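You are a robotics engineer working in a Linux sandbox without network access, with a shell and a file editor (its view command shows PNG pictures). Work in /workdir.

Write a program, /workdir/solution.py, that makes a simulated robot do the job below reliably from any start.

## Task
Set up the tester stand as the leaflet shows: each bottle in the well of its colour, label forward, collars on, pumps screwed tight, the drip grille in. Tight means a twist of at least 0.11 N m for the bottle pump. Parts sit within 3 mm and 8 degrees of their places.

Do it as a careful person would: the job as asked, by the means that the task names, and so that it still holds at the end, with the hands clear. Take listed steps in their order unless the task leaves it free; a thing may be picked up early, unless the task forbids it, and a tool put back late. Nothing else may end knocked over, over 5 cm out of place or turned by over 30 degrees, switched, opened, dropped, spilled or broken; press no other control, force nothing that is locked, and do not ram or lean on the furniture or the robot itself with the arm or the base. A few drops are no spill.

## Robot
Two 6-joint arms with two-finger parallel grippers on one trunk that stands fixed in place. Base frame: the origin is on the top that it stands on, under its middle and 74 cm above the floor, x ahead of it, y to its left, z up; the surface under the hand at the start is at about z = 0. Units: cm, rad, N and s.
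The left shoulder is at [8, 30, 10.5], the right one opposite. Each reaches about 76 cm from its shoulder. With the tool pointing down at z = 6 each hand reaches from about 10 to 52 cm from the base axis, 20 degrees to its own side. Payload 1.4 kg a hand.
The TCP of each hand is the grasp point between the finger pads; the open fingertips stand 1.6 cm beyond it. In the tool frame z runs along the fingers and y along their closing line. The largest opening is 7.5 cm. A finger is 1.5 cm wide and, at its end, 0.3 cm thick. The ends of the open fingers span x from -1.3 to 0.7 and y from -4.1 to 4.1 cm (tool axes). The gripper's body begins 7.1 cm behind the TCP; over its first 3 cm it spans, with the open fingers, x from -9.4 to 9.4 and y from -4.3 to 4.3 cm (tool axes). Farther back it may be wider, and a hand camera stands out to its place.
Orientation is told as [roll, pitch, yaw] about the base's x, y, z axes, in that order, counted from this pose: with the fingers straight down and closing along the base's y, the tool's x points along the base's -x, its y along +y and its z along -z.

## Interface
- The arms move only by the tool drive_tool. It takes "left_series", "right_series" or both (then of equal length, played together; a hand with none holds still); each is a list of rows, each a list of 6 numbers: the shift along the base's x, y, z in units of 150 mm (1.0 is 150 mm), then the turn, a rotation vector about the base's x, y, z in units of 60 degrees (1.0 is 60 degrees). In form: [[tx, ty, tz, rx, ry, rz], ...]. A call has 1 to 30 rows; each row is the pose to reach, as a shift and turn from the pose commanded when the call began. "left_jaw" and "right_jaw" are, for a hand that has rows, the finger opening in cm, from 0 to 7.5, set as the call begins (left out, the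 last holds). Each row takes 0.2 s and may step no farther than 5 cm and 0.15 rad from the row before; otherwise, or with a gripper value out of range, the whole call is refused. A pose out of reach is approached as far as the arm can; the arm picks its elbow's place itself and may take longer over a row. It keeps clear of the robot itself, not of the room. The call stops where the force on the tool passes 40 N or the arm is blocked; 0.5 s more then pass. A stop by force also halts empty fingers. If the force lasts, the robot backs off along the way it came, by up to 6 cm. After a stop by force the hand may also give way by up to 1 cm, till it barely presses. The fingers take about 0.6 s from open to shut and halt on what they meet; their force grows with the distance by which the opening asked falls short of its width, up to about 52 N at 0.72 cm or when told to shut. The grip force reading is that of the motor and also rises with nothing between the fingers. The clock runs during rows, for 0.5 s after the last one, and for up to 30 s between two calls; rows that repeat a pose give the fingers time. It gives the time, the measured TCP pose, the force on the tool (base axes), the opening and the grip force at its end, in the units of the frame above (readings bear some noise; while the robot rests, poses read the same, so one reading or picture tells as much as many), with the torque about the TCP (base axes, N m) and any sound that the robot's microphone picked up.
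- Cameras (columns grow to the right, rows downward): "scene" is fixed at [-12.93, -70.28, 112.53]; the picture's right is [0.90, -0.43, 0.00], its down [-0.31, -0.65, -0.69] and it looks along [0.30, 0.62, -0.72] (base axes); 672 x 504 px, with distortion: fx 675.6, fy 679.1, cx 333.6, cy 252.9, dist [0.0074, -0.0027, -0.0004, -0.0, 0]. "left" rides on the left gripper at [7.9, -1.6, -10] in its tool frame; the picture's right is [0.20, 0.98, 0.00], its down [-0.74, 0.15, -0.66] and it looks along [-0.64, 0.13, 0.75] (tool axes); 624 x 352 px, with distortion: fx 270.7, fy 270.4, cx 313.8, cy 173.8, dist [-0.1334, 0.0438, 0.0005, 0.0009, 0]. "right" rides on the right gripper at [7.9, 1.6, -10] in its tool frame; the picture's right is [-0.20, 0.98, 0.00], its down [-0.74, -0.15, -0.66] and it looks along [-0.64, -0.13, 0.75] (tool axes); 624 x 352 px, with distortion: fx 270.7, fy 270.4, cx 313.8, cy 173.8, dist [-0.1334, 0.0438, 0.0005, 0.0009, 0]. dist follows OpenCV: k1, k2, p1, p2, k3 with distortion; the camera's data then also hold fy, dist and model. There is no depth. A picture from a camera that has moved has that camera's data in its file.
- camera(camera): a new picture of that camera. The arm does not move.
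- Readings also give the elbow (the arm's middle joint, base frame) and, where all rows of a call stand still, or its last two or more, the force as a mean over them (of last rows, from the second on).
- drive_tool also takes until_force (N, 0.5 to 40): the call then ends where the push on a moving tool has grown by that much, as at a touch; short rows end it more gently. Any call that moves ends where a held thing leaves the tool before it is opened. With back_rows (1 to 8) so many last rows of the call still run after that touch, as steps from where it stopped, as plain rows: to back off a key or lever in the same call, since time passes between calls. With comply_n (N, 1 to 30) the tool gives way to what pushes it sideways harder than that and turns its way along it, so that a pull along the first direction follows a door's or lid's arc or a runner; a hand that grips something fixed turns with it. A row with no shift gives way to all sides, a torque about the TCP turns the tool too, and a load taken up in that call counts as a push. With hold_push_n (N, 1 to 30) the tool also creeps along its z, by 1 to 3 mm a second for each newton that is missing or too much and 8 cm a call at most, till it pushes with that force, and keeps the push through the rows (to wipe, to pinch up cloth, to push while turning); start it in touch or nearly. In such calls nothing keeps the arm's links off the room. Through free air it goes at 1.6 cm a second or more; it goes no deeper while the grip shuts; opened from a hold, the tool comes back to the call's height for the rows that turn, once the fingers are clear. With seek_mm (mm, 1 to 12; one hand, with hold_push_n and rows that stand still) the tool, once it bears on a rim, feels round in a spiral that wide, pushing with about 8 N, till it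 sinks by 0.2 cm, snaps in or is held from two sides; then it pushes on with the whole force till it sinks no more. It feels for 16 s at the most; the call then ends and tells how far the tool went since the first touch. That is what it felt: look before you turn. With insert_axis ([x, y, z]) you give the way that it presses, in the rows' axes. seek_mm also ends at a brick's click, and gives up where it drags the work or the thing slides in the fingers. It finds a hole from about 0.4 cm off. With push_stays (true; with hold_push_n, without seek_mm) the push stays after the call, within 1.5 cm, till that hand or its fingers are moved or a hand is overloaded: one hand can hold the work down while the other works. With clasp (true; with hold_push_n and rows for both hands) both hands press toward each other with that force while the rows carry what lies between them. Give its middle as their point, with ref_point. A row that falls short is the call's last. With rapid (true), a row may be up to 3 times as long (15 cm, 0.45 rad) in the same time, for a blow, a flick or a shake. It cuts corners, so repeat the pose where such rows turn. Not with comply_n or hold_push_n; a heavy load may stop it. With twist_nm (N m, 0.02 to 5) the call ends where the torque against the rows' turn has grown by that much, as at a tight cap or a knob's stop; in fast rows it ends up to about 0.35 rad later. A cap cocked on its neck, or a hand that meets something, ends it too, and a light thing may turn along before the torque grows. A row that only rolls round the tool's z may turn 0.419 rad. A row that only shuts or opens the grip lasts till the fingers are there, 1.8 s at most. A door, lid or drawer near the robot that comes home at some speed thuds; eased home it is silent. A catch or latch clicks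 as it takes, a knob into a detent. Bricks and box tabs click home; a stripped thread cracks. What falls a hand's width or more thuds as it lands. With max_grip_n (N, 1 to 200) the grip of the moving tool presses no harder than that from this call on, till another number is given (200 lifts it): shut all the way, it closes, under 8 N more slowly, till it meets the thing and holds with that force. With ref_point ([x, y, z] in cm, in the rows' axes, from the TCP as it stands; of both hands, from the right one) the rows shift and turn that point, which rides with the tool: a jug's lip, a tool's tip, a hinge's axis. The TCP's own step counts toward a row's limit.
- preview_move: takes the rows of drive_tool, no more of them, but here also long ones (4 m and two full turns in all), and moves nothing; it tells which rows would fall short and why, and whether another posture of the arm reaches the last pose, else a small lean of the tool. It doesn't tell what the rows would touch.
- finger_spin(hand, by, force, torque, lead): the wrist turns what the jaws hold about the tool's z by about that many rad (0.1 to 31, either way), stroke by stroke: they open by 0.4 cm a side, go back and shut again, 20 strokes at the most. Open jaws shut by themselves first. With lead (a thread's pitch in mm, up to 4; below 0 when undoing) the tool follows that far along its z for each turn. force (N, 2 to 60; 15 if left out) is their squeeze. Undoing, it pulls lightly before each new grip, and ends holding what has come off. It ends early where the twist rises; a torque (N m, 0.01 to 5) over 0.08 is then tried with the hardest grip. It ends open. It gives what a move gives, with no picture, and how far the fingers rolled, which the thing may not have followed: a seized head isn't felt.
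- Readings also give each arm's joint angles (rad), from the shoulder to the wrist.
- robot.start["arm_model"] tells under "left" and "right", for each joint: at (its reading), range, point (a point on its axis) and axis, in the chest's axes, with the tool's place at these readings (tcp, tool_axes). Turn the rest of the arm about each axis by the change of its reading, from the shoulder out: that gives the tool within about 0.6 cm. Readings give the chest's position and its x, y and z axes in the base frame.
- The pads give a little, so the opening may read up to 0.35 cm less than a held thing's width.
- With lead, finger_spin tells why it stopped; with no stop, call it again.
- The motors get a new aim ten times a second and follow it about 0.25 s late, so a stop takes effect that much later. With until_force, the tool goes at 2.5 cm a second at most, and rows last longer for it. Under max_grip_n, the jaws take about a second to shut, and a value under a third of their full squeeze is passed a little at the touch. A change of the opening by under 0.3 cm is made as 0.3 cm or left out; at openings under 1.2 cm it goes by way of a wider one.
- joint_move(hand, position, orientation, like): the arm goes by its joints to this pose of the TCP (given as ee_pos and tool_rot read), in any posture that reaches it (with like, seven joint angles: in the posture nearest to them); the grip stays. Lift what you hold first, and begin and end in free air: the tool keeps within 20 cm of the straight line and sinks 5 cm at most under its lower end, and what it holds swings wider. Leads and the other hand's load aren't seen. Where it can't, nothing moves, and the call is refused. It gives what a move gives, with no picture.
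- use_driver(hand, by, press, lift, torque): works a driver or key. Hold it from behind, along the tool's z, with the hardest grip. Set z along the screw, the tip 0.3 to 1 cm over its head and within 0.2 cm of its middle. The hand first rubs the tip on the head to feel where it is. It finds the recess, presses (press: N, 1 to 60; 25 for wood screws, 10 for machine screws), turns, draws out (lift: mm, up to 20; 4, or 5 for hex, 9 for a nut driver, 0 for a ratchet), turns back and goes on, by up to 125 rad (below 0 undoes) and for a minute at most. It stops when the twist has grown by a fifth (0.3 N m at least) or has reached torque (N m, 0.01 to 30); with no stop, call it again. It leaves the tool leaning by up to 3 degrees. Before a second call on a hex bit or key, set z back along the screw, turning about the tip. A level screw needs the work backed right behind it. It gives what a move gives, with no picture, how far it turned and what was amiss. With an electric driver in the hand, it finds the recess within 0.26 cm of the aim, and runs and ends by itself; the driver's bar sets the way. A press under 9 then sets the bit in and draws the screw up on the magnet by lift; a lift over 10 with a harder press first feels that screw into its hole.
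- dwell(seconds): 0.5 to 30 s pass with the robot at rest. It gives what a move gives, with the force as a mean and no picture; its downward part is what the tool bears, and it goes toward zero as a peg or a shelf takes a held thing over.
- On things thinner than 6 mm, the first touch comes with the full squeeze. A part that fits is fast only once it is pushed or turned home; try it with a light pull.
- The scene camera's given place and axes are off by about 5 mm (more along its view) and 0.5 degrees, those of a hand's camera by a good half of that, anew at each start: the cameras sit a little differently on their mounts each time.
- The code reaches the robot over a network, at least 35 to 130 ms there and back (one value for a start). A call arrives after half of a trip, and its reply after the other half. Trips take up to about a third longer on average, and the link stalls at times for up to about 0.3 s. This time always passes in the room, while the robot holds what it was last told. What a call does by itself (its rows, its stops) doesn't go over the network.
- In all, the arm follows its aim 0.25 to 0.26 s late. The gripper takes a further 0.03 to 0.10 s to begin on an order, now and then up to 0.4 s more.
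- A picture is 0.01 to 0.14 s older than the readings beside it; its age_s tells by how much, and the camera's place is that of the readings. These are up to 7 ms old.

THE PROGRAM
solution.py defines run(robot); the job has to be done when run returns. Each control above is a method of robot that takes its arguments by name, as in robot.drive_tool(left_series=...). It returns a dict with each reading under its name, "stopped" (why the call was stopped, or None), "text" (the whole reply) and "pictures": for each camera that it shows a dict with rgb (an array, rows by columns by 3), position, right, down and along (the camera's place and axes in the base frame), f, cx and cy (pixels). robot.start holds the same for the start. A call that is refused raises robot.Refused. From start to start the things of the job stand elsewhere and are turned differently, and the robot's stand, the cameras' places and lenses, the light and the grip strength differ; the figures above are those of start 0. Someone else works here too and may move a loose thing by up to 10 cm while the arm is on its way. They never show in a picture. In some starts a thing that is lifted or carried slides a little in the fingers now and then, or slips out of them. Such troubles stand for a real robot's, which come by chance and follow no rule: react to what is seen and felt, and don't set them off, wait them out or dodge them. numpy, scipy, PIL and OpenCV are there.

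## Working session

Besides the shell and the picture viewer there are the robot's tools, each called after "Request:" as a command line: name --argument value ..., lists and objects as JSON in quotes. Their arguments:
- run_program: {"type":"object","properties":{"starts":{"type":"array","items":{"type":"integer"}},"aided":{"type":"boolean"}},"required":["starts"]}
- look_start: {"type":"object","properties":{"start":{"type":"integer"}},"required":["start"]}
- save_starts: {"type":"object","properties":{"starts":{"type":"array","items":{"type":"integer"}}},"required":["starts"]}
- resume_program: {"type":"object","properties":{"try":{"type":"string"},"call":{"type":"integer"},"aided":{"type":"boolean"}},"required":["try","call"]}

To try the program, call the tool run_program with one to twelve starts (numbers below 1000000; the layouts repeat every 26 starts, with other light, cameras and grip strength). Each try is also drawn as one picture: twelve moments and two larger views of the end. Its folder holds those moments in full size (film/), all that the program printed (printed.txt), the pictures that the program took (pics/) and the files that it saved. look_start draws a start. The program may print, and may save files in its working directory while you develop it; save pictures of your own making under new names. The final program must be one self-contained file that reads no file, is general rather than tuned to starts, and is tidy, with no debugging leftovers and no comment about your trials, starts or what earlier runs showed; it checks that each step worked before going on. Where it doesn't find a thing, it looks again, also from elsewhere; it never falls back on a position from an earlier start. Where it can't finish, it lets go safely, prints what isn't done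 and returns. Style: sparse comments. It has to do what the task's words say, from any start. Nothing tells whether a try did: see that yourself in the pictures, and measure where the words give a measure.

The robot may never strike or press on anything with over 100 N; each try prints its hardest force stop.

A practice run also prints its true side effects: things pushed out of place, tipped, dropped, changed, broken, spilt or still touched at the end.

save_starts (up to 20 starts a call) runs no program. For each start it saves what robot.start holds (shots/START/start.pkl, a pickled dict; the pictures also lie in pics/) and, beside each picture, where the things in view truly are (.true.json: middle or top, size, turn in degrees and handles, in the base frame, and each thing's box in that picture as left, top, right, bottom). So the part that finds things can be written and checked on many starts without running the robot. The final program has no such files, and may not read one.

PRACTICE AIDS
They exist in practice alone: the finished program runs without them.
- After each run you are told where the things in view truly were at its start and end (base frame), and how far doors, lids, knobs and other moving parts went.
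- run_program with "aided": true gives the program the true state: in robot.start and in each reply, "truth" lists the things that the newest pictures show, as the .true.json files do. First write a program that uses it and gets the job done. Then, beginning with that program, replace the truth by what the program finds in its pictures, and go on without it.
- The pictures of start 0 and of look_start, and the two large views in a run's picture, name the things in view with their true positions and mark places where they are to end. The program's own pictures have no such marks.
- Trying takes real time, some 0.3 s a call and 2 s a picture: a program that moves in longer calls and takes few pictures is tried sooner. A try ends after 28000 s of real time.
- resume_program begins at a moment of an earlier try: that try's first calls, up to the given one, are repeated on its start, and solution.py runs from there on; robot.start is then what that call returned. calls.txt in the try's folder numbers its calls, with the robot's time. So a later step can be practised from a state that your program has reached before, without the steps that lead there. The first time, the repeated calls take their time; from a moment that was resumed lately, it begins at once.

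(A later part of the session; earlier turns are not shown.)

```bash
cd /workdir/dev; ls; wc -l p?.py; mkdir -p bak44; cp p?.py bak44/; cat mk.sh; cat pa.py
```

```text
a1.py
a2.py
a3.py
a4.py
a4b.py
a5.py
a6.py
b1.py
b2.py
b3.py
b4.py
b5.py
b6.py
b7.py
b8.py
b9.py
ba0.py
bak19
bak20
bak21
bak23
bak30
bak34
bak35
bak41
bak42
bak43
bf.py
c1.py
c2.py
c3.py
c4.py
c5.py
c6.py
c7.py
c8.py
c9.py
cal.pkl
cal2.pkl
col.py
d1.py
d2.py
dr.py
dv.py
e1.py
e10.py
e11.py
e2.py
e3.py
e4.py
e5.py
e6.py
e7.py
e8.py
e9.py
ed.py
f1.py
f2.py
fix.pkl
g1.py
g2.py
g3.py
g4.py
g5.py
h1.py
h2.py
ins.py
k1.py
k2.py
kin0.py
lf.py
lf2.py
lib.py
m1.py
m2.py
m3.py
m4.py
m5.py
mk.sh
mont.py
n1.py
n2.py
n3.py
n4.py
o1.py
o2.py
p0.py
p1.py
p2.py
p3.py
p4.py
p5.py
p6.py
p7.py
p8.py
p9.py
pa.py
pb.py
pin.py
q.py
s1.py
s2.py
s3.py
sheet.py
sl.py
smoke.py
sp.py
sp2.py
st.py
stands.pkl
t1.py
t2.py
t3.py
t4.py
t5.py
tb.py
tr.py
u.py
v.py
w1.py
w2.py
w3.py
x0.py
x1.py
   185 p0.py
   328 p1.py
   458 p2.py
   128 p3.py
   281 p4.py
   269 p5.py
   252 p6.py
   330 p7.py
   250 p8.py
   234 p9.py
   140 pa.py
   254 pb.py
  3109 total
#!/bin/sh
cd /workdir/dev; cat p[0-9a-c].py > ../solution.py; for f in "$@"; do echo >> ../solution.py; echo >> ../solution.py; cat $f >> ../solution.py; done; python -m py_compile ../solution.py; rm -rf ../__pycache__


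# ---------------------------------------------------------------- screwing the pumps down

YAW_STEP, LEANS, WIDE = 5 * DEG, np.arange(0, 46, 5) * DEG, 7.3
AIM, AIMINGS = 3.5 * DEG, 16
# the grip in N, the rad a row, and the twist in N m that ends the stroke
Stroke = namedtuple("Stroke", "squeeze pace twist")
RUNNING, TIGHTENING, UNDOING = Stroke(25, 0.11, 0.15), Stroke(45, 0.035, 0.25), Stroke(45, 0.07, 0.3)


def over_head(pump, yaws, leans, lift=0.0):
    """Tool poses that have the pump's head between the pads, from above."""
    yaws, leans = np.broadcast_arrays(np.atleast_1d(yaws), leans)
    return shifted(pinching(leaning(yaws, leans), 0 * yaws, 2.35 + lift), point(pump.pose, 3 * EZ) - 3 * EZ)


def heading(arm, thing):
    """The tool's yaw, counted on from the way that the arm points."""
    return outward(arm, thing) + wrap(math.atan2(-arm.tool[0, 1], arm.tool[1, 1]) - outward(arm, thing))


class Fitter(Hands):
    def see_pump(self, arm, pump, bottle, rolled=0.0):
        """Looks at a pump on its bottle, after the fingers have rolled that far, and counts how far it has been wound."""
        picture, before = self.look(arm.hand, bottle), yaw_of(pump.pose)
        pump.pose = levelled(bottle.pose @ pose((Pump.REST - 0.3) * EZ), pump.pose @ flat(0, 0, rolled))

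        def fit():
            return Fit(pump.draw, pump.pose, [picture], (0.3, 0.3, 0.4, 0.02, 0.02, 0.02), (10, 6, 3, 2),
                       covers=self.covers(pump))

        rough = fit()
        if rough.quality > 0.3:
            pump.pose = rough.pose @ flat(0, 0, spout_turn(picture, rough.pose, set(self.of_kind(Pump)) - {pump}))
        surplus = wrap(yaw_of(pump.pose) - before - 0.92 * rolled)
        pump.wound -= 0.92 * rolled + surplus * (abs(surplus) < 0.7)
        if rough.quality <= 0.3:
            raise Trouble("the pump is not seen on its bottle")
        pump.pose = levelled(fit().pose, pump.pose)

    def room_round(self, arm, pump, bottle, q):
        return self.room(arm, pump, bottle, alone=True).clearance(q, gripper_balls(arm.hand, WIDE))

    def stroke_for(self, arm, pump, bottle, turn):
        """The most of that turn that one stroke can give, the fingers clear of the spout: turn, first yaw, lean."""
        middle = outward(arm, pump)
        leans, yaws = grid(LEANS, middle - np.sign(turn) * np.arange(-28, 29) * YAW_STEP).T
        tools = over_head(pump, yaws, leans)
        q, margin = arm.solve(np.array([tools, shifted(tools, 0.6 * EZ)]))
        free = margin.min(0) > 0.04
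        free[free] = self.room_round(arm, pump, bottle, q[0, free]) > 0.25
        free = free.reshape(len(LEANS), -1)
        runs = np.zeros(free.shape)
        for k in range(1, runs.shape[1]):
            runs[:, k] = (runs[:, k - 1] + YAW_STEP) * free[:, k] * free[:, k - 1]
        gaps = pump.spout_gaps(inv(pump.pose) @ tools, 2.7)
        lengths = np.minimum(runs.ravel(), min(abs(turn), 3.3)) * (gaps > 0.25)
        k = np.argmax((lengths > 0) + lengths - 0.5 * leans + 0.3 * np.minimum(gaps, 0.6)
                      - 0.02 * np.abs(yaws - middle + 0.5 * np.sign(turn) * lengths))
        return np.sign(turn) * lengths[k], yaws[k], leans[k]

    def straddle(self, arm, pump, bottle, yaw, lean):
        """Brings the open fingers round the pump's head, at that yaw and lean."""
        if norm(point(arm.tool, PADS) - point(pump.pose, 3 * EZ)) < 1.5:
            now = np.array([heading(arm, pump), angle_between(arm.tool[:3, 2], -EZ)])
            shares = np.linspace(0, 1, 3 + int(norm((yaw, lean) - now) / 0.13))[1:]
            tools = over_head(pump, *(now + np.outer(shares, (yaw, lean) - now)).T, 0.3 * (shares < 1))
            path, margin = arm.solve(inv(arm.error) @ tools)
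            if margin.min() > 0 and self.room_round(arm, pump, bottle, path).min() > 0:
                return arm.follow(path)
            self.back_off(arm, 3)
        q, margin = arm.solve(over_head(pump, yaw, lean + np.arange(5) * 0.12, 2.6))
        self.go(arm, q[np.minimum(margin, self.room_round(arm, pump, bottle, q) / 4).clip(max=0.06).argmax()], WIDE)
        self.see_pump(arm, pump, bottle)
        arm.line(over_head(pump, yaw, lean)[0], 4)

    def turn_pump(self, arm, pump, bottle, turn, stroke):
        """Gives the pump one stroke of at most that turn; tells whether the twist ended it."""
        turn, yaw, lean = self.stroke_for(arm, pump, bottle, turn)
        if not turn:
            raise Trouble(f"the {arm.hand} hand can't turn the pump")
        self.straddle(arm, pump, bottle, yaw, lean)
        self.see_pump(arm, pump, bottle)
        if pump.spout_gaps(inv(pump.pose) @ over_head(pump, yaw, lean), 2.7)[0] < 0.05:
            return False
        arm.settle(over_head(pump, yaw, lean)[0], 0.2)
        arm.jaws(0, stroke.squeeze)
        axis, stopped = point(pump.pose, 3 * EZ), None
        if abs(arm.width - 2.7) < 0.3:
            tools = [shifted(turned(arm.tool, angle * EZ, axis), max(angle / (1 if turn < 0 else 20), -0.3) * EZ)
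                     for angle in np.linspace(0, turn, 2 + int(abs(turn) / stroke.pace))[1:]]
            stopped = arm.send(arm.lead(arm.solve(inv(arm.error) @ np.array(tools))[0])[0], twist_nm=stroke.twist)
        rolled, held = heading(arm, pump) - yaw, abs(arm.width - 2.7) < 0.3
        arm.let_go(WIDE)
        self.see_pump(arm, pump, bottle, rolled)
        return held and "torque" in (stopped or "")

    def aim_spout(self, arm, pump, bottle):
        """Undoes the pump and turns it back on the neck, till the thread's length will leave the spout forward."""
        start, caught = yaw_of(self.stand.pose) - PI / 2 + Pump.THREAD + Pump.SLACK, True
        while pump.aimings < AIMINGS:
            pump.aimings += 1
            least = pump.wound + Pump.SLACK - AIM
            turn = (start - yaw_of(pump.pose) - least) % (2 * PI) + least
            if caught:
                # a thread that has only just taken doesn't let go
                self.turn_pump(arm, pump, bottle, -0.6, RUNNING)
                caught = pump.wound < 0.3
            elif turn < AIM:
                pump.aimings = AIMINGS
            else:
                caught = self.turn_pump(arm, pump, bottle, turn - 0.15 * (turn > 0.5), RUNNING)
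                if pump.wound < 0:
                    pump.wound = 0.0 if caught else -Pump.SLACK

    def screw(self, pump, bottle):
        """Runs the pump down its thread and tightens it; one that binds early is turned back, to be begun anew."""
        arm = max(self.arms.values(), key=lambda arm: np.dot(self.stroke_for(arm, pump, bottle, -PI), (-1, 0, -1))
                  - 0.4 * arm.parked + self.random.uniform(0, pump.failures))
        self.aim_spout(arm, pump, bottle)
        stops = 0
        for _ in range(24):
            left = Pump.THREAD - pump.wound
            firm = abs(left) < 0.6 or (stops > 0 and (left < 0.3 * Pump.THREAD or pump.begun_anew))
            turn = 0.9 if firm else left - 0.3 if left > 0 else PI
            stopped = self.turn_pump(arm, pump, bottle, -turn, TIGHTENING if firm else RUNNING)
            stops = stops + 1 if stopped else 0
            pump.tight = firm and stops > (1 if abs(Pump.THREAD - pump.wound) < 0.3 else 3)
            if pump.tight or stops > 3 or pump.wound > Pump.THREAD + 3 * PI:
                break
        for _ in range(5 if stops > 3 and not pump.tight else 0):
            if pump.wound > 0.3:
                self.turn_pump(arm, pump, bottle, pump.wound, UNDOING)
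            pump.begun_anew = True
        self.back_off(arm, 3)
        if pump.wound > Pump.THREAD + 3 * PI and not pump.tight:
            pump.seated, pump.wound, pump.aimings = False, 0.0, 0
        if not pump.tight:
            raise Trouble("the pump doesn't run down its thread")
```

```bash
cd /workdir/dev; cat pb.py; grep -n "def spout_turn" -A32 p5.py; grep -n "class Pump" -A75 p2.py
```

```text
# ---------------------------------------------------------------- the job

ORDER = Grille, Bottle, Collar, Pump
COUNTS = {Grille: 1, Bottle: 4, Collar: 4, Pump: 4}
PATIENCE = 40


class Job(Fitter):
    subject = None

    def bottle_under(self, place):
        return min(self.seated(Bottle), key=lambda bottle: norm((bottle.pose - place)[:2, 3]))

    def seats(self, thing):
        """The thing's places in the finished stand that are still empty."""
        if isinstance(thing, Grille):
            places = hinge(2, np.array([0, PI]), Stand.TROUGH)
        elif isinstance(thing, Bottle):
            places = pose(Stand.WELLS[[self.stand.colours.index(thing.colour)]])
        else:
            taken = [point(inv(self.stand.pose), other.centre) for other in self.seated(type(thing))]
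            height = Pump.REST if isinstance(thing, Pump) else Bottle.SHOULDER
            places = np.concatenate([hinge(2, np.arange(24) * PI / 12, well + height * EZ)
                                     for well in Stand.WELLS if all(abs(other[0] - well[0]) > 3 for other in taken)])
        return self.stand.pose @ places

    def due(self):
        """The kind of thing that the leaflet wants next."""
        return next((kind for kind in ORDER if len(self.seated(kind)) < COUNTS[kind]), None)

    def move_for(self, thing):
        return self.plan(thing, self.seats(thing), aside=not (thing.ready and isinstance(thing, self.due())))

    def in_the_way(self, thing):
        """The loose things that hinder the move that there would be without them."""
        everything, others = self.things, self.loose(thing)
        self.things = [other for other in everything if other not in others]
        try:
            move = self.move_for(thing)
        finally:
            self.things = everything
        places = np.r_[[thing.pose], self.seats(thing)[::6] if isinstance(thing, self.due()) else [thing.pose]]
        thing.hindered = True
        near = [other for other in others if self.gaps(thing, places, [other]).min() < 0.4]
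        return near + (self.brushed(move, 1.5) if move else [])

    def choose(self):
        """The cheapest move for a thing that is due, else for a thing that is in its way."""
        things = [thing for thing in self.loose() if isinstance(thing, self.due()) and thing.sure]
        tried, cramped = list(things), []
        while things:
            moves = sorted(filter(None, map(self.move_for, things)), key=lambda move: move.cost)
            for move in moves:
                if not (move.thing.stuck and self.brushed(move, 0.8)):
                    return move
            cramped += moves
            hindering = [other for thing in things for other in self.in_the_way(thing)]
            things = [other for other in self.loose(*tried) if other.sure and other in hindering]
            tried += things
        if cramped:
            return cramped[0]
        for thing in tried:
            thing.failures, thing.stuck = thing.failures + 1, thing.stuck + 1
            if thing.stuck % 3 == 0:
                thing.tried = []
                self.doubt(thing)
        return None

    def in_seat(self, thing, picture):
        """Whether the picture shows the thing in the seat that its pose names, and where it is; None if it isn't seen."""
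        seat, covers = thing.pose, self.covers(thing)
        starts = [align_grille(picture, seat) if isinstance(thing, Grille) else seat]
        if not isinstance(thing, Grille):
            starts += [nudged(seat, np.r_[0, 0, thing.GATES[-1].entry, tilt]) for tilt in circle(0.15, 0, 4)]
        fits = [fit_thing(thing, picture, [start], (0.4, 0.4, 0.5, 0.1, 0.1, 0.1), 0.6, covers, start) for start in starts]
        fit = max(fits, key=lambda fit: fit.support * (1.15 if fit is fits[0] else 1))
        marks = thing.skin[thing.skin[:, 2] >= 0]
        off = carry(fit.pose, marks) - carry(levelled(seat, fit.pose) if isinstance(thing, (Collar, Pump)) else seat, marks)
        if fit.quality < thing.FAINT or fit.support < 6:
            return None, seat
        return bool(np.abs(off[:, 2]).max() < thing.PROUD and norm(off[:, :2].mean(0)) < thing.ASTRAY), fit.pose

    def confirm(self, thing, picture=None):
        """Tells whether the thing is in its seat, looking from elsewhere too in doubt; else notes where it is."""
        bottle = self.bottle_under(thing.pose) if isinstance(thing, (Collar, Pump)) else None
        marks = carry(thing.pose, thing.skin[thing.skin[:, 2] >= 0][::3] * 1.2) + 0.4 * EZ
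        thing.seated, visited, found = True, [], []
        for _ in range(3):
            if picture is None:
                arm, q = self.best_view(self.arms.values(), marks, lambda scales, _: np.minimum(scales, 14) ** 2, visited)
                visited.append(q)
                self.go(arm, q, 7.5)
                picture = self.look(arm.hand, bottle)
            seated, place = self.in_seat(thing, picture)
            if seated and isinstance(thing, Pump):
                turn = spout_turn(picture, place, set(self.of_kind(Pump)) - {thing})
                thing.pose = levelled(thing.pose, place @ flat(0, 0, turn))
            if seated:
                return True
            picture = None
            found += [place] * (seated is not None)
            if len(found) == 2:
                break
        if found:
            thing.pose, thing.seated = found[-1], False
        else:
            self.doubt(thing)
        return False

    def deliver(self, thing):
        arm = self.holder(thing)
        move = self.move_for(thing) if arm.setbacks < 3 else None
        move = move or self.plan(thing, self.seats(thing), aside=True)
        if arm.setbacks > (20 if move else 12):
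            return self.set_down(arm)
        if not move:
            raise Trouble(f"there is no place for the {thing} as it is held")
        on_bottle = move.final and isinstance(thing, (Collar, Pump))
        bottle = self.bottle_under(self.stand.pose @ move.target) if on_bottle else None
        picture = self.put(move, bottle)
        if not move.final:
            if thing not in self.notice(picture) or not thing.ready:
                self.doubt(thing)
        elif not self.confirm(thing, picture):
            raise Trouble(f"the {thing} is not in its seat")

    def undone(self):
        counts = {f"{kind.__name__.lower()}(s) not in place": COUNTS[kind] - len(self.seated(kind)) for kind in ORDER}
        counts["pump(s) not tight"] = sum(not pump.tight for pump in self.seated(Pump))
        return {what: count for what, count in counts.items() if count}

    def step(self):
        """Puts down the thing that is held, or screws down a pump, or takes the next thing."""
        self.subject = next((arm.load for arm in self.arms.values() if arm.load), None)
        if self.subject:
            return self.deliver(self.subject)
        self.subject = next((pump for pump in self.seated(Pump) if not pump.tight), None)
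        if self.subject:
            return self.screw(self.subject, self.bottle_under(self.subject.pose))
        due = self.due()
        if any(kind in (Bottle, due) for kind, _ in self.missing()):
            self.park_both()
            self.notice(self.look("scene"))
            self.search(Bottle, due, pictures=6)
        move = self.choose()
        if move:
            self.subject = move.thing
            return self.pick(move)
        self.subject = next((t for t in self.loose() if isinstance(t, due) and t.sure and t.remote), None)
        if self.subject:
            return self.rake(self.subject)
        self.look_again()
        raise Trouble(f"no {due.__name__.lower()} can be taken")

    def park_both(self):
        for arm in sorted(self.arms.values(), key=lambda arm: arm.parked):
            self.park(arm)

    def look_again(self):
        """Looks for what is missing, in the empty seats too; where no picture is clear, the likeliest find counts."""
        kind = self.due()
        for thing in self.things:
            thing.merit *= 1 if thing.sure else 0.4
        self.search(*ORDER, pictures=8)
        for thing in sorted(self.of_kind(kind), key=lambda thing: -thing.merit):
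            thing.sure = thing.sure or (thing.merit > 2.5 and (kind, thing.colour) in self.missing())
        for colour in [colour for other, colour in self.missing() if other is kind]:
            for place in self.seats(kind(np.eye(4), colour))[::24]:
                thing = kind(place, colour)
                if (kind, colour) in self.missing() and self.confirm(thing):
                    thing.sure, thing.merit = True, 10.0
                    self.things.append(thing)

    def regain(self, arm):
        """The load has slipped: what still hangs in the fingers is to be put down near by, what is gone looked for."""
        thing, pads = arm.load, point(arm.tool, PADS)
        if arm.width < 0.6 or (isinstance(thing, Bottle) and pads[2] < Bottle.MOUTH + 1):
            thing.pose = flat(*pads[:2]) @ thing.rests()[0]
            self.doubt(thing)
            return self.release(arm, 7.5)
        if isinstance(thing, Bottle) and arm.width < 2.5:
            arm.grip = arm.seized = inv(arm.tool) @ flat(*pads[:2], yaw_of(arm.tool @ arm.grip), pads[2] - 10.6)
        arm.span, arm.sharp, arm.setbacks = arm.width, 1.0, arm.setbacks + 3
        self.see_load(arm, self.look(arm.hand))

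    def recover(self, trouble):
        """Takes note of what went wrong, and of what has left the fingers."""
        if self.subject:
            self.subject.failures += 1
            if self.subject.failures % 4 == 0 and self.subject in self.loose():
                self.doubt(self.subject)
        for arm in self.arms.values():
            arm.setbacks += 1
            if arm.load and abs(arm.width - arm.span) > min(0.25, 0.5 * arm.span):
                self.regain(arm)
        if isinstance(trouble, HemmedIn):
            self.edge_away(trouble.arm)

    def attempt(self, action, tries=1):
        """Tells whether the action went through, at one of so many tries."""
        mishaps = Trouble, ValueError, self.robot.Refused
        for _ in range(tries):
            try:
                action()
                return True
            except mishaps as trouble:
                print(trouble)
                with contextlib.suppress(*mishaps):
                    self.recover(trouble)
        return False

    def work(self):
        """Goes on step by step for as long as the job gets nearer to its end."""
        fewest, patience = math.inf, PATIENCE
        while self.undone() and patience:
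            self.attempt(self.step)
            left = sum(self.undone().values()) + COUNTS[Pump] - len(self.seated(Pump))
            fewest, patience = min(left, fewest), PATIENCE if left < fewest else patience - 1

    def review(self):
        """The grille is the one part that nothing holds down."""
        for grille in self.seated(Grille):
            self.confirm(grille)

    def finish(self):
        """Puts down what is still held, takes both hands clear and has a last look at the bottles."""
        for arm in self.arms.values():
            if arm.load:
                arm.setbacks += 3
                self.deliver(arm.load)
        self.park_both()
        picture = self.look("scene")
        for bottle in self.seated(Bottle):
            fit = self.refit(bottle, picture, 2.0)
            if fit and fit.share > 0.5 and fit.quality < 0.25:
                self.confirm(bottle)
        self.park_both()


def run(robot):
    job = Job(robot)
    if job.attempt(job.get_bearings, 2) and job.attempt(job.calibrate_both, 4):
        job.attempt(lambda: job.search(*ORDER), 3)
        job.work()
        if not job.undone():
            job.attempt(job.review, 2)
            job.work()
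        job.attempt(job.finish, 10)
    for what, count in job.undone().items():
        print(f"Not done: {count} {what}")
    if not job.undone():
        print("The tester stand is set up.")
256:def spout_turn(picture, place, others):
257-    """By how much the spout points otherwise than thought, going by where it stands out black from the head."""
258-    edges, turns = Edges(picture, inv(picture.pose) @ place), np.arange(-90, 90) * 2 * DEG
259-    uv = edges.pixels(carry(hinge(2, turns), grid(np.linspace(1.5, 2.8, 6), [-0.3, 0, 0.3], [3.45, 4.0]))).reshape(-1, 2)
260-    mask = picture.hidden.copy()
261-    picture.hide(carry(place, np.r_[Pump.HEAD, Pump.CAP]), 2, mask)
262-    for other in others:
263-        picture.hide(carry(other.pose, np.r_[Pump.SPOUT, Pump.HEAD, Pump.CAP]), 3, mask)
264-    scores = ((sample(picture.mask("black"), uv) - 0.5) * (sample(mask, uv, 1.0) < 0.01)).reshape(len(turns), -1).mean(1)
265-    near = np.abs(turns) < 0.35
266-    if scores[near].max() < -0.05 or (scores[near].max() < 0.5 * scores.max() and scores[len(turns) // 2] < -0.1):
267-        near = np.abs(wrap(turns - turns[scores.argmax()])) < 0.35
268-    weights = np.maximum(scores - 0.6 * scores[near].max(), 0) * near
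269-    return float(np.angle(weights @ np.exp(1j * turns))) if scores[near].max() > 0.2 or not near[len(turns) // 2] else 0.0
320:class Pump(Thing):
321-    """Its origin is under the cap, with the head toward +z and the spout toward +x."""
322-
323-    TIP, REST, GATES = -7.1, 10.5, (Gate(8.0, 4.8, 0.6), Gate(0.9, -0.2, 0.22))
324-    # the turn from where the thread takes till it is tight, and from where an undone pump rests till it takes again
325-    THREAD, SLACK = 730 * DEG, 15 * DEG
326-    wound, aimings, tight, begun_anew = 0.0, 0, False, False
327-    SHAFTS = (Shaft(pose(0.6 * EZ), 2.9, 3.04, 4.3), Shaft(pose(-6.2 * EZ), 4.0, 0.44, 2.1),
328-              Shaft(hinge(1, PI / 2, (1.9, 0, 3.72)), 0.7, 0.73, 2.0))
329-    SPREAD, FAINT, ASTRAY, PROUD = (1.2, 1.2, 0.6, 0.14, 0.14, 0.14), 0.43, 1.1, 1.4
330-    SOLIDS = (drum(1.52, 0, 1.85), drum(1.35, 1.85, 4.25), block(0.375, 0.36, 1.05, 2.95, at=hinge(1, PI / 2, 3.725 * EZ)),
331-              drum(0.42, -1.6, 0), drum(0.22, TIP, -1.6))
332-    CAP = np.r_[circle(1.54, 0), circle(1.54, 1.85)]
333-    HEAD = np.r_[circle(1.35, 2.45), circle(1.35, 3.9), circle(1.05, 4.25)]
334-    SPOUT = grid([1.2, 2.95], [-0.36, 0.36], [3.35, 4.1])
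335-    HOUSING = np.r_[circle(0.42, 0, 12), circle(0.42, -1.2, 12), circle(0.22, -1.8, 12)]
336-    TUBE = np.r_[circle(0.22, -2, 12), circle(0.22, TIP + 0.4, 12), circle(0.15, TIP, 12)]
337-
338-    def draw(self, edges):
339-        edges.outline(self.CAP, "ink", 0.25, behind=[self.HEAD, self.HOUSING, self.SPOUT])
340-        edges.outline(self.HEAD, "ink", 0.25, behind=[self.CAP, self.SPOUT])
341-        edges.outline(self.SPOUT, "ink", 0.2, behind=[self.HEAD, self.CAP])
342-        if not self.seated:
343-            paint = "pale" if abs(self.pose[2, 2]) < 0.62 else "grey"
344-            edges.outline(self.TUBE, paint, 0.3, behind=[self.CAP, self.HEAD, self.HOUSING])
345-            edges.outline(self.HOUSING, paint, 0.2, behind=[self.CAP, self.HEAD, self.TUBE])
346-            if unit(edges.eye)[2] < -0.25 and norm(edges.eye) < 25:
347-                edges.outline(circle(1.2, 0), "shade", 0.25, behind=[self.HOUSING])
348-
349-    def variants(self, place):
350-        return [place @ flat(0, 0, roll) for roll in np.arange(1, 7) * 2 * PI / 7]
351-
352-    def odds(self, place):
353-        level = math.exp(-0.5 * ((place[2, 3] - 1.65) / 0.5) ** 2 - 0.5 * ((place[2, 2] + 0.06) / 0.12) ** 2)
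354-        spout = point(place, (2.95, 0, 3.7))[2] - min(place[2, 3] - 1.55, 0)
355-        return 0.6 if place[2, 2] < -0.9 else (0.82 + 0.18 * level) * np.interp(spout, (-0.9, -0.2), (0.6, 1))
356-
357-    @property
358-    def lying(self):
359-        return abs(self.pose[2, 2]) < 0.88
360-
361-    def rests(self):
362-        turns = np.arange(12) if not self.lying else np.arange(-2, 3) if self.stuck else np.zeros(1)
363-        rolls = math.atan2(self.pose[2, 1], self.pose[2, 0]) + turns * PI / 6
364-        axes = rot(-93 * DEG * EY) @ rot(np.outer(-rolls, EZ))
365-        heights = np.maximum(-(axes[:, 2] @ self.skin.T).min(1), 1.55)
366-        return pose(np.outer(heights, EZ) + axes @ (0, 0, 1.4) * (1, 1, 0), axes)
367-
368-    def grips(self):
369-        """By the cap; a pump that stands on its head can also be taken by its tube, to be laid down."""
370-        lying = self.lying
371-        level = math.atan2(self.pose[2, 1], self.pose[2, 0]) * (lying or self.tilt < 0.5)
372-
373-        def across(rolls, leans, heights):
374-            side, roll, lean, z = grid([0, PI], np.array(rolls) * DEG, np.array(leans) * DEG, heights).T
375-            axes = leaning(level + side + roll, lean)
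376-            keep = (axes[:, :2, 2] @ self.pose[2, :2] < 0) | (not lying)
377-            return pose(np.outer(z, EZ) - axes @ PADS, axes)[keep], roll[keep], lean[keep]
378-
379-        tool, roll, lean = across(np.arange(-2, 3) * 10 if lying else np.arange(-4, 5) * 20,
380-                                  [-102, -90, -78, -64, 46, 55, 64, 73, 82, 91, 102], [0.95])
381-        end_on = (lean < 0) * np.maximum(1.5, 12 * (lean + 1.65))
382-        grips = with_openings(tool, 3.04, 14 * roll ** 2 * lying + end_on + 0.5 * (np.abs(lean) - 1.2) ** 2)
383-        gaps = self.spout_gaps(grips.tool, grips.width)
384-        grips = grips._replace(cost=grips.cost + 5 * np.maximum(0.6 - gaps, 0))
385-        grips = Grips(*(column[gaps > 0.33] for column in grips))
386-        if lying or self.tilt < 0.5:
387-            return grips
388-        tool, roll, lean = across(np.arange(-4, 5) * 20, [-135, -120, 105, 120, 135], [-3.7, -5.6])
389-        thin = np.full(len(tool), 0.44)
390-        tube = tool @ pose(-0.2 * EZ), thin, thin + 1.8, 5 + 4 * roll ** 2 - 0.3 * tool[:, 2, 3]
391-        return joined(grips, tube)
392-
393-    def seat_costs(self, tools):
394-        """Held by its tube or spout it can't be put in, and only badly unless the camera sees the tube from the side."""
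395-        x, _, z = point(tools, PADS).T
```

```bash
cd /workdir/dev; cat /tmp/y3.py; cat dv.py; cat e7.py; cat v.py; ls ../runs | tail -30
```

```text
import re,glob,sys,numpy as np
allr=[]
for d in sorted(glob.glob('/workdir/runs/%s'%sys.argv[1])):
    rows=[]; front={'3048':-135,'3049':-135}.get(d[-4:],-90)
    if int(d.split('start')[1])%26 in (3,): front=-45
    if int(d.split('start')[1])%26 in (6,7): front=-135
    w=lambda a:int((a+180)%360-180)
    def flush():
        if rows:
            k=max([i for i,r in enumerate(rows) if r[0]>0],default=0)
            allr.append((w(rows[-1][5]-front),w(rows[k][5]-front-25),w(rows[k][4]-rows[k][5]),w(rows[k][5]-rows[-1][5]-720),len(rows),d[-4:],rows[0][6],rows[:k+2]+rows[-3:],front))
    for l in open(d+'/out.txt'):
        if 'SEAT pump True' in l: flush(); rows=[]
        m=re.match(r'#(\d+)\s+turn (\w) (\S+) \S+ (\w+) wound (\S+) seen (\S+) TRUE (\[.*\]) yaw (\S+)',l)
        if m: rows.append((int(m[3]),m[4][0],int(m[5]),eval(m[7])[2],int(m[6]),int(float(m[8])),int(m[1])))
    flush()
a=np.array([r[:5] for r in allr])
for i,n in enumerate(('final','start err','seen err','total-720','strokes')): print(n,sorted(a[:,i].tolist()))
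for r in allr:
    if abs(r[0])>6 or r[4]>16: print(r[:7],' | '.join('%d%s w%d z%.1f s%d t%d'%(*x[:4],(x[4]-r[8]+180)%360-180,(x[5]-r[8]+180)%360-180) for x in r[7]))
import pickle as _pk, time as _time, traceback as _tb
np.set_printoptions(precision=3,suppress=True,linewidth=170)
LOG=[]; RIG=[]
def rel(T,G):
    d=step_between(G,T); return '(%.2f %.2f %.2f|%.1f %.1f %.1f)'%(*d[:3],*(d[3:]/DEG))
def snap(r): return [(type(t).__name__,t.colour,t.pose.copy(),t.sure,t.seated,float(t.merit)) for t in [r.stand]+r.fixtures+r.things if t]
class Proxy:
    def __init__(s,robot): s._r=robot; s.start=robot.start; s.Refused=robot.Refused; s.n=0; s.t=0; s.calls=[]; s.truth=None
    def __getattr__(s,k):
        f=getattr(s._r,k)
        def g(**kw):
            if LOG and 'things' not in LOG[-1] and RIG: LOG[-1]['things']=snap(RIG[0])
            o=f(**kw); s.n+=1; s.t=o.get('time',s.t); s.truth=o.get('truth',getattr(s,'truth',None))
            s.calls.append((s.n,k,{a:b for a,b in kw.items() if 'series' not in a},{a:b for a,b in o.items() if a not in('pictures','truth','arm_model')},{h:a.aim.copy() for h,a in RIG[0].arms.items()} if RIG else None))
            return o
        return g
_look=Rig.look
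def _lk(self,camera,*a):
    if not RIG: RIG.append(self)
    n=len(self.calibration.sightings); p=_look(self,camera,*a)
    LOG.append(dict(n=self.robot.n,cam=camera,pose=p.pose.copy(),tool=p.tool,q=p.q,width=p.width,hidden=np.packbits(p.hidden>.5),stand=len(self.calibration.sightings)>n,x=self.calibration.x.copy(),truth=self.robot.truth,grip={h:a.grip.copy() for h,a in self.arms.items() if a.load}))
    return p
Rig.look=_lk
def say(*a): print('#%d'%RIG[0].robot.n if RIG else '#',*a)
def dump():
    if LOG and RIG: LOG[-1].setdefault('things',snap(RIG[0]))
    _pk.dump(dict(pics=LOG,calls=RIG[0].robot.calls if RIG else []),open('log.pkl','wb'))
def save_state(r,name):
    def plain(o): return {k:v for k,v in o.__dict__.items() if k not in('calibration','robot','skin','load','reply','tried')}
    _pk.dump(dict(n=r.robot.n,cal=plain(r.calibration),arms={h:plain(a) for h,a in r.arms.items()},things=[(type(t).__name__,plain(t)) for t in [r.stand]+r.fixtures+r.things],
      blanks={h:{k:v for k,v in b.__dict__.items() if k in('hidden','pose','focal','centre','dist')} for h,b in r.blanks.items()},cells=r.cells,scanned=r.scanned,bare=r.bare),open(name,'wb'))
def load_state(r,path):
    d=_pk.load(open(path,'rb')); r.calibration.__dict__.update(d['cal']); r.robot.n=d['n']; r.cells,r.scanned=d['cells'],d['scanned']; RIG.append(r); r.bare=d.get("bare",0.)
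    for h,a in r.arms.items(): a.__dict__.update(d['arms'][h])
    for h,b in d['blanks'].items(): r.blanks[h]=Picture.__new__(Picture); r.blanks[h].__dict__.update(b)
    L=[]
    for k,v in d['things']: t=globals()[k](v['pose']); t.__dict__.update(v); L.append(t)
    r.stand,r.fixtures,r.things=L[0],L[1:4],L[4:]
def extra(a): return [l for l in a.reply['text'].split('\n') if not l.startswith(('left','right','time','chest'))]
def wrapm(cls,name,pre=None,post=None):
    f=getattr(cls,name)
    def g(self,*a,**k):
        c=pre(self,*a,**k) if pre else None
        o=f(self,*a,**k)
        if post: post(self,o,c,*a,**k)
        return o
    setattr(cls,name,g)
def desc(m): return '%s %s cost %.1f lean %.0f open %.1f %s'%(m.thing,m.arm.hand,m.cost,math.asin(np.clip(-m.grip[2,0],-1,1))/DEG,m.opening,'FINAL' if m.final else 'spot %s'%m.target[:2,3].round())
wrapm(Hands,'pick',lambda s,m:say('PICK',desc(m),m.thing.pose[:3,3].round(),'t %.0f'%s.robot.t),lambda s,o,c,m:say('  held w %.2f q %.2f'%(m.arm.width,m.arm.sharp),rel(inv(m.arm.grip),m.grip)))
wrapm(Hands,'put',lambda s,m,b:say('PUT',desc(m),'t %.0f'%s.robot.t))
wrapm(Rig,'see_load',lambda s,a,p:a.grip,lambda s,o,g,a,p:(not o or norm(step_between(g,a.grip)*(1,1,1,9,9,9))>.45) and say('  load',o,'q %.2f'%a.sharp,rel(a.grip,g)))
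wrapm(Hands,'hover',None,lambda s,o,c,a,t,b,h,w:say('  hover',rel(a.tool@a.grip,shifted(o,h*EZ)),'S' if LOG[-1]['stand'] else '','err',rel(a.tool,forward(a.base,a.q))))
wrapm(Hands,'sink',None,lambda s,o,c,a,seat,h:say('  sink %.1f'%h,o,rel(a.tool@a.grip,seat),a.reply[a.hand+'_contact_force']))
wrapm(Job,'in_seat',None,lambda s,o,c,t,p:say('  SEAT',t,o[0],rel(o[1],t.pose)))
wrapm(Job,'work',lambda s:(say('work',s.robot.t,[(k.__name__,c) for k,c in s.missing()]),s.__dict__.get('saved') or save_state(s,'s0.pkl'),setattr(s,'saved',1)))
wrapm(Lookout,'doubt',lambda s,t:say('  doubt',t,t.pose[:3,3].round()))
wrapm(Job,'recover',lambda s,e:say('TROUBLE',str(e)[:110],'' if isinstance(e,Trouble) else 'CRASH '+_tb.format_exc()[-700:]))
def steps(r,n,until=lambda:False):
    bad=0
    for _ in range(n):
        if until() or not r.undone() or bad>5: break
        try: r.step()
        except Trouble as e: r.recover(e); bad+=1
def tp(r,p):
    T=[t for t in (r.robot.truth or []) if 'pump' in t['name']]
    if not T: return ''
    t=min(T,key=lambda t:norm(np.array(t['centre'])-p.centre)); return 'TRUE %s yaw %s tilt %s'%(t['centre'],t['yaw'],t['tilt'])
wrapm(Fitter,'turn_pump',None,lambda s,o,c,a,p,b,t,k:say('  turn',a.hand[0],'%.0f'%(t/DEG),k.twist,o,'wound %.0f'%(p.wound/DEG),'seen %.0f'%(wrap(yaw_of(p.pose)+PI/2)/DEG),tp(s,p)))
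wrapm(Hands,'rake',lambda s,t:say('RAKE',t,t.centre.round(1),'t %.0f'%s.robot.t))
wrapm(Lookout,'refit',None,lambda s,o,c,t,p,*a:t.seated and say('  LAST',t,o and 'q %.2f share %.2f'%(o.quality,o.share)))
wrapm(Rig,'clear_fingers',lambda s,a,g,j:s.robot.n,lambda s,o,c,a,g,j:s.robot.n>c and say('  cleared',a.hand,j))
import sys as _sys, io as _io
_run=run
def run(robot):
    out=_sys.stdout; _sys.stdout=buf=_io.StringIO(); t0=_time.time(); c0=_time.process_time(); p=Proxy(robot)
    try: _run(p)
    except Exception: print('CRASH',_tb.format_exc()[-900:])
    _sys.stdout=out; s=buf.getvalue(); open('out.txt','w').write(s)
    print(s.strip().split('\n')[-1][:200],'troubles',s.count('TROUBLE'),'crash',s.count('CRASH'),'t %d wall %d cpu %d'%(p.t,_time.time()-t0,_time.process_time()-c0))
    dump()
_unm=unmoved
def unmoved(*a):
    o=_unm(*a)
    if not o: say('  notstill')
    return o
from lib import *
import sys
def runlog(run):
    d=glob.glob('/workdir/runs/%s'%run)[0]; L=pickle.load(open(d+'/log.pkl','rb')); cams=[c[0] for c in L['calls'] if c[1]=='camera']
    for l in L['pics']: l['k']=cams.index(l['n']); l['total']=len(cams)
    return d,L
def getpic(d,l):
    F=sorted((f for f in glob.glob(d+'/pics/*_*.png')),key=lambda f:int(f.split('/')[-1].split('_')[0])); f=F[len(F)-l['total']+l['k']:]
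    p=Picture(loadpic(f[0][:-4]),l['cam']); p.pose=l['pose']; p.tool=l['tool']; p.q=l['q']; p.width=l['width']; p.hidden=np.unpackbits(l['hidden']).reshape(p.hidden.shape).astype(np.float32); return p
def things(l):
    L=[]
    for k,c,T,sure,seated,m in l['things']:
        t=globals()[k](T,c); t.sure,t.seated,t.merit=sure,seated,m; L.append(t)
    return L
def show(d,l,k=1.0):
    p=getpic(d,l); im=(255*np.clip(p.rgb*.62,0,1)**.8).astype(np.uint8); im[p.hidden>.5,2]=np.minimum(im[p.hidden>.5,2],230)+25; im=cv2.resize(im,None,fx=k,fy=k,interpolation=cv2.INTER_CUBIC)
    for t in things(l):
        if hasattr(t,'draw') and (p.project(t.centre)>-300).all():
            try: overlay(p,t.draw,t.pose,im,k,(-.5+.5/k,)*2,(255,0,0) if t.sure else (0,255,255))
            except Exception as e: pass
    if p.camera!='scene': im=im[::-1,::-1].copy()
    cv2.putText(im,'%d %s'%(l['n'],'S' if l['stand'] else ''),(3,14),0,.5,(255,255,0)); return im
if __name__=='__main__':
    d,L=runlog(sys.argv[1]); k=float(sys.argv[2]); N=[int(x) for x in sys.argv[3:]]
    save(tile([show(d,min(L['pics'],key=lambda l:abs(l['n']-n)),k) for n in N],max(1,int(2.6/k))))
045_start3026
045_start3027
045_start3028
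045_start3030
045_start3031
045_start3033
045_start3034
045_start3035
045_start3036
045_start3045
046_start3025
046_start3031
046_start3033
046_start3034
047_start3033
047_start3034
048_start3033
048_start3034
049_start3037
049_start3038
049_start3039
049_start3040
049_start3041
049_start3042
049_start3043
049_start3044
049_start3046
049_start3047
049_start3048
049_start3049
```

```bash
cd /workdir/dev; python /tmp/y3.py '049_*' | cut -c1-700; grep -n "turn " ../runs/049_start3037/out.txt | head -30
```

```text
final [-13, -13, -11, -11, -9, -8, -6, -6, -5, -5, -4, -4, -4, -4, -4, -3, -3, -3, -3, -3, -3, -3, -2, -2, -2, -2, -2, -2, -2, -2, -2, -1, -1, -1, -1, -1, 0, 0, 0, 1, 1, 2, 2, 3, 4, 5, 6, 9]
start err [-16, -15, -13, -11, -10, -8, -4, -4, -3, -3, -2, -2, -2, -2, -2, -2, -2, -2, -2, -2, -2, -1, -1, -1, -1, -1, -1, -1, -1, -1, 0, 0, 0, 0, 0, 1, 1, 1, 1, 1, 1, 2, 4, 5, 6, 6, 8, 9]
seen err [-9, -7, -6, -5, -3, -3, -2, -2, -2, -2, -2, -2, -2, -2, -1, -1, -1, -1, 0, 0, 0, 0, 0, 1, 1, 1, 1, 1, 1, 1, 1, 1, 2, 2, 2, 2, 2, 2, 2, 2, 3, 4, 6, 8, 9, 10, 13, 15]
total-720 [16, 17, 20, 23, 23, 23, 24, 25, 25, 25, 25, 25, 25, 25, 25, 25, 26, 26, 26, 26, 26, 26, 26, 26, 26, 27, 27, 27, 27, 27, 27, 27, 27, 27, 27, 27, 27, 27, 27, 28, 28, 28, 28, 28, 28, 29, 29, 37]
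strokes [9, 9, 10, 10, 10, 10, 10, 10, 10, 10, 10, 10, 10, 11, 11, 11, 11, 11, 11, 11, 11, 11, 11, 11, 12, 12, 12, 12, 12, 12, 12, 12, 12, 13, 13, 13, 13, 13, 13, 13, 13, 13, 14, 14, 14, 15, 18, 26]
(-9, -10, 8, 24, 14, '3037', 393) -34F w25 z9.9 s-101 t-101 | 117F w-63 z9.9 s-14 t-18 | 30F w-43 z9.9 s14 t7 | 10F w-24 z9.9 s23 t15 | -728F w43 z9.9 s-35 t-42 | -98F w713 z9.3 s15 t16 | -52T w737 z9.3 s-9 t-9 | -52T w738 z9.3 s-9 t-9
(-11, -11, 10, 25, 13, '3037', 532) -34F w27 z9.9 s-129 t-129 | 146F w-75 z9.9 s-28 t-29 | 44F w-59 z9.9 s15 t5 | 9F w-24 z9.9 s24 t14 | -728F w63 z9.9 s-54 t-63 | -89F w715 z9.3 s14 t15 | -52T w740 z9.3 s-12 t-10 | -52T w739 z9.3 s-10 t-11
(-11, -8, 6, 28, 11, '3037', 976) -34F w26 z9.9 s-150 t-150 | 166F w-90 z9.9 s-34 t-42 | 50F w-63 z9.9 s14 t7 | 11F w-24 z9.9 s23 t17 | -728F w102 z9.8 s-94 t-104 | -60F w712 z9.3 s17 t18 | -52T w739 z9.3 s-11 t-9 | -52T w740 z9.3 s-12 t-11
(-8, -16, 15, 17, 18, '3039', 495) -34F w27 z9.9 s-120 t-121 | 136F w-81 z9.9 s-12 t-33 | 28T w-22 z9.9 s-5 t-30 | -34F w19 z9.9 s-24 t-30 | 40T w15 z9.9 s-20 t-32 | -34F w48 z9.9 s-53 t-66 | 69F w1 z9.9 s-7 t-27 | 23F w-21 z9.9 s15 t-4 | 9F w-23 z9.9 s24 t9 | -728F w45 z9.9 s-36 t-39 | -101F w712 z9.3 s16 t16 | -52T w735 z9.3 s-7 t-7 | -52T w735 z9.3 s-7 t-8
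(-13, -1, 0, 37, 10, '3040', 295) -34F w31 z9.9 s-138 t-138 | 155F w-125 z9.9 s19 t17 | 7F w-21 z9.9 s24 t24 | -728F w143 z9.8 s-133 t-136 | -85F w716 z9.3 s14 t13 | -52T w741 z9.3 s-11 t-12 | -52T w742 z9.3 s-12 t-13
(-4, -13, 9, 16, 26, '3042', 317) -34F w24 z9.9 s-101 t-103 | 118F w-67 z9.9 s-10 t-21 | 27F w-40 z9.9 s15 t18 | 10T w-21 z9.9 s21 t23 | -34F w33 z9.9 s-12 t-11 | 389F w-85 z9.9 s106 t108 | 271T w-25 z9.9 s116 t108 | -34F w34 z9.9 s82 t74 | 295F w-14 z9.9 s130 t124 | 246F w-134 z9.9 s-110 t-110 | 127T w-28 z9.9 s-97 t-108 | -34F w33 z9.9 s-130 t-148 | 147F w-70 z9.9 s-27 t-49 | 44F w-57 z9.9 s15 t8 | 11T w-22 z9.9 s21 t12 | -34F w34 z9.9 s-12 t-21 | -101F w712 z9.3 s29 t29 | -52T w744 z9.3 s-3 t-3 | -52T w745 z9.3 s-3 t-4
(9, 9, -7, 25, 10, '3046', 554) -34F w32 z9.9 s-97 t-92 | 113F w-80 z9.9 s16 t20 | 9F w-26 z9.9 s27 t34 | -728F w156 z9.8 s-144 t-140 | -31F w713 z9.3 s18 t19 | -52T w723 z9.3 s9 t10 | -52T w723 z9.3 s9 t9
(-13, -15, 13, 23, 14, '3049', 542) -34F w33 z9.9 s-18 t-19 | 394F w-18 z9.9 s33 t26 | 343F w-154 z9.9 s172 t163 | 204F w-154 z9.9 s-49 t-63 | 65F w-78 z9.9 s14 t2 | 11F w-24 z9.9 s23 t10 | -728F w121 z9.8 s-114 t-129 | -148F w703 z9.3 s25 t23 | -52T w736 z9.3 s-8 t-12 | -52T w741 z9.3 s-13 t-13
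90:#393   turn r -34 0.15 False wound 25 seen 169 TRUE [36.6, 6.0, 9.9] yaw 169.0 tilt 0
91:#400   turn r 117 0.15 False wound -63 seen -104 TRUE [35.8, 5.5, 9.9] yaw -108.0 tilt 0
92:#407   turn r 30 0.15 False wound -43 seen -76 TRUE [35.8, 5.2, 9.9] yaw -83.0 tilt 0
93:#414   turn r 10 0.15 False wound -24 seen -67 TRUE [35.8, 5.1, 9.9] yaw -75.0 tilt 0
94:#423   turn r -728 0.15 False wound 43 seen -125 TRUE [36.0, 5.8, 9.9] yaw -132.0 tilt 0
95:#431   turn r -670 0.15 False wound 172 seen 106 TRUE [37.2, 5.4, 9.8] yaw 98.0 tilt 0
96:#439   turn r -540 0.15 False wound 247 seen 32 TRUE [36.8, 4.6, 9.7] yaw 24.0 tilt 0
97:#446   turn r -466 0.15 False wound 376 seen -97 TRUE [35.8, 5.5, 9.6] yaw -105.0 tilt 0
98:#453   turn r -337 0.15 False wound 410 seen -132 TRUE [36.0, 5.8, 9.6] yaw -134.0 tilt 0
99:#460   turn r -302 0.15 False wound 541 seen 97 TRUE [37.2, 5.4, 9.5] yaw 97.0 tilt 0
100:#467   turn r -171 0.15 False wound 615 seen 24 TRUE [36.8, 4.6, 9.4] yaw 23.0 tilt 0
101:#474   turn r -98 0.15 False wound 713 seen -75 TRUE [35.8, 5.1, 9.3] yaw -74.0 tilt 0
102:#481   turn r -52 0.25 True wound 737 seen -99 TRUE [35.8, 5.4, 9.3] yaw -99.0 tilt 0
103:#491   turn r -52 0.25 True wound 738 seen -99 TRUE [35.8, 5.4, 9.3] yaw -99.0 tilt 0
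112:#532   turn r -34 0.15 False wound 27 seen 141 TRUE [37.0, -2.4, 9.9] yaw 141.0 tilt 0
113:#538   turn r 146 0.15 False wound -75 seen -118 TRUE [35.9, -2.6, 9.9] yaw -119.0 tilt 0
114:#548   turn r 44 0.15 False wound -59 seen -75 TRUE [35.8, -3.0, 9.9] yaw -85.0 tilt 0
115:#557   turn r 9 0.15 False wound -24 seen -66 TRUE [35.8, -3.1, 9.9] yaw -76.0 tilt 0
116:#565   turn r -728 0.15 False wound 63 seen -144 TRUE [36.2, -2.3, 9.9] yaw -153.0 tilt 0
117:#572   turn r -650 0.15 False wound 203 seen 76 TRUE [37.2, -3.2, 9.8] yaw 68.0 tilt 0
118:#580   turn r -510 0.15 False wound 268 seen 11 TRUE [36.6, -3.6, 9.7] yaw 6.0 tilt 0
119:#586   turn r -445 0.15 False wound 417 seen -138 TRUE [36.0, -2.4, 9.6] yaw -138.0 tilt 0
120:#593   turn r -296 0.15 False wound 565 seen 74 TRUE [37.2, -3.1, 9.5] yaw 74.0 tilt 0
121:#602   turn r -148 0.15 False wound 623 seen 15 TRUE [36.7, -3.6, 9.4] yaw 14.0 tilt 0
122:#609   turn r -89 0.15 False wound 715 seen -76 TRUE [35.8, -3.1, 9.3] yaw -75.0 tilt 0
123:#616   turn r -52 0.25 True wound 740 seen -102 TRUE [35.8, -2.8, 9.3] yaw -100.0 tilt 0
124:#622   turn r -52 0.25 True wound 739 seen -100 TRUE [35.8, -2.7, 9.3] yaw -101.0 tilt 0
162:#828   turn r -34 0.15 False wound 24 seen 137 TRUE [37.0, -10.6, 9.9] yaw 136.0 tilt 0
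163:#837   turn r 149 0.15 False wound -76 seen -123 TRUE [35.9, -10.7, 9.9] yaw -124.0 tilt 0
164:#844   turn r 50 0.15 False wound -63 seen -76 TRUE [35.8, -11.3, 9.9] yaw -75.0 tilt 0
```

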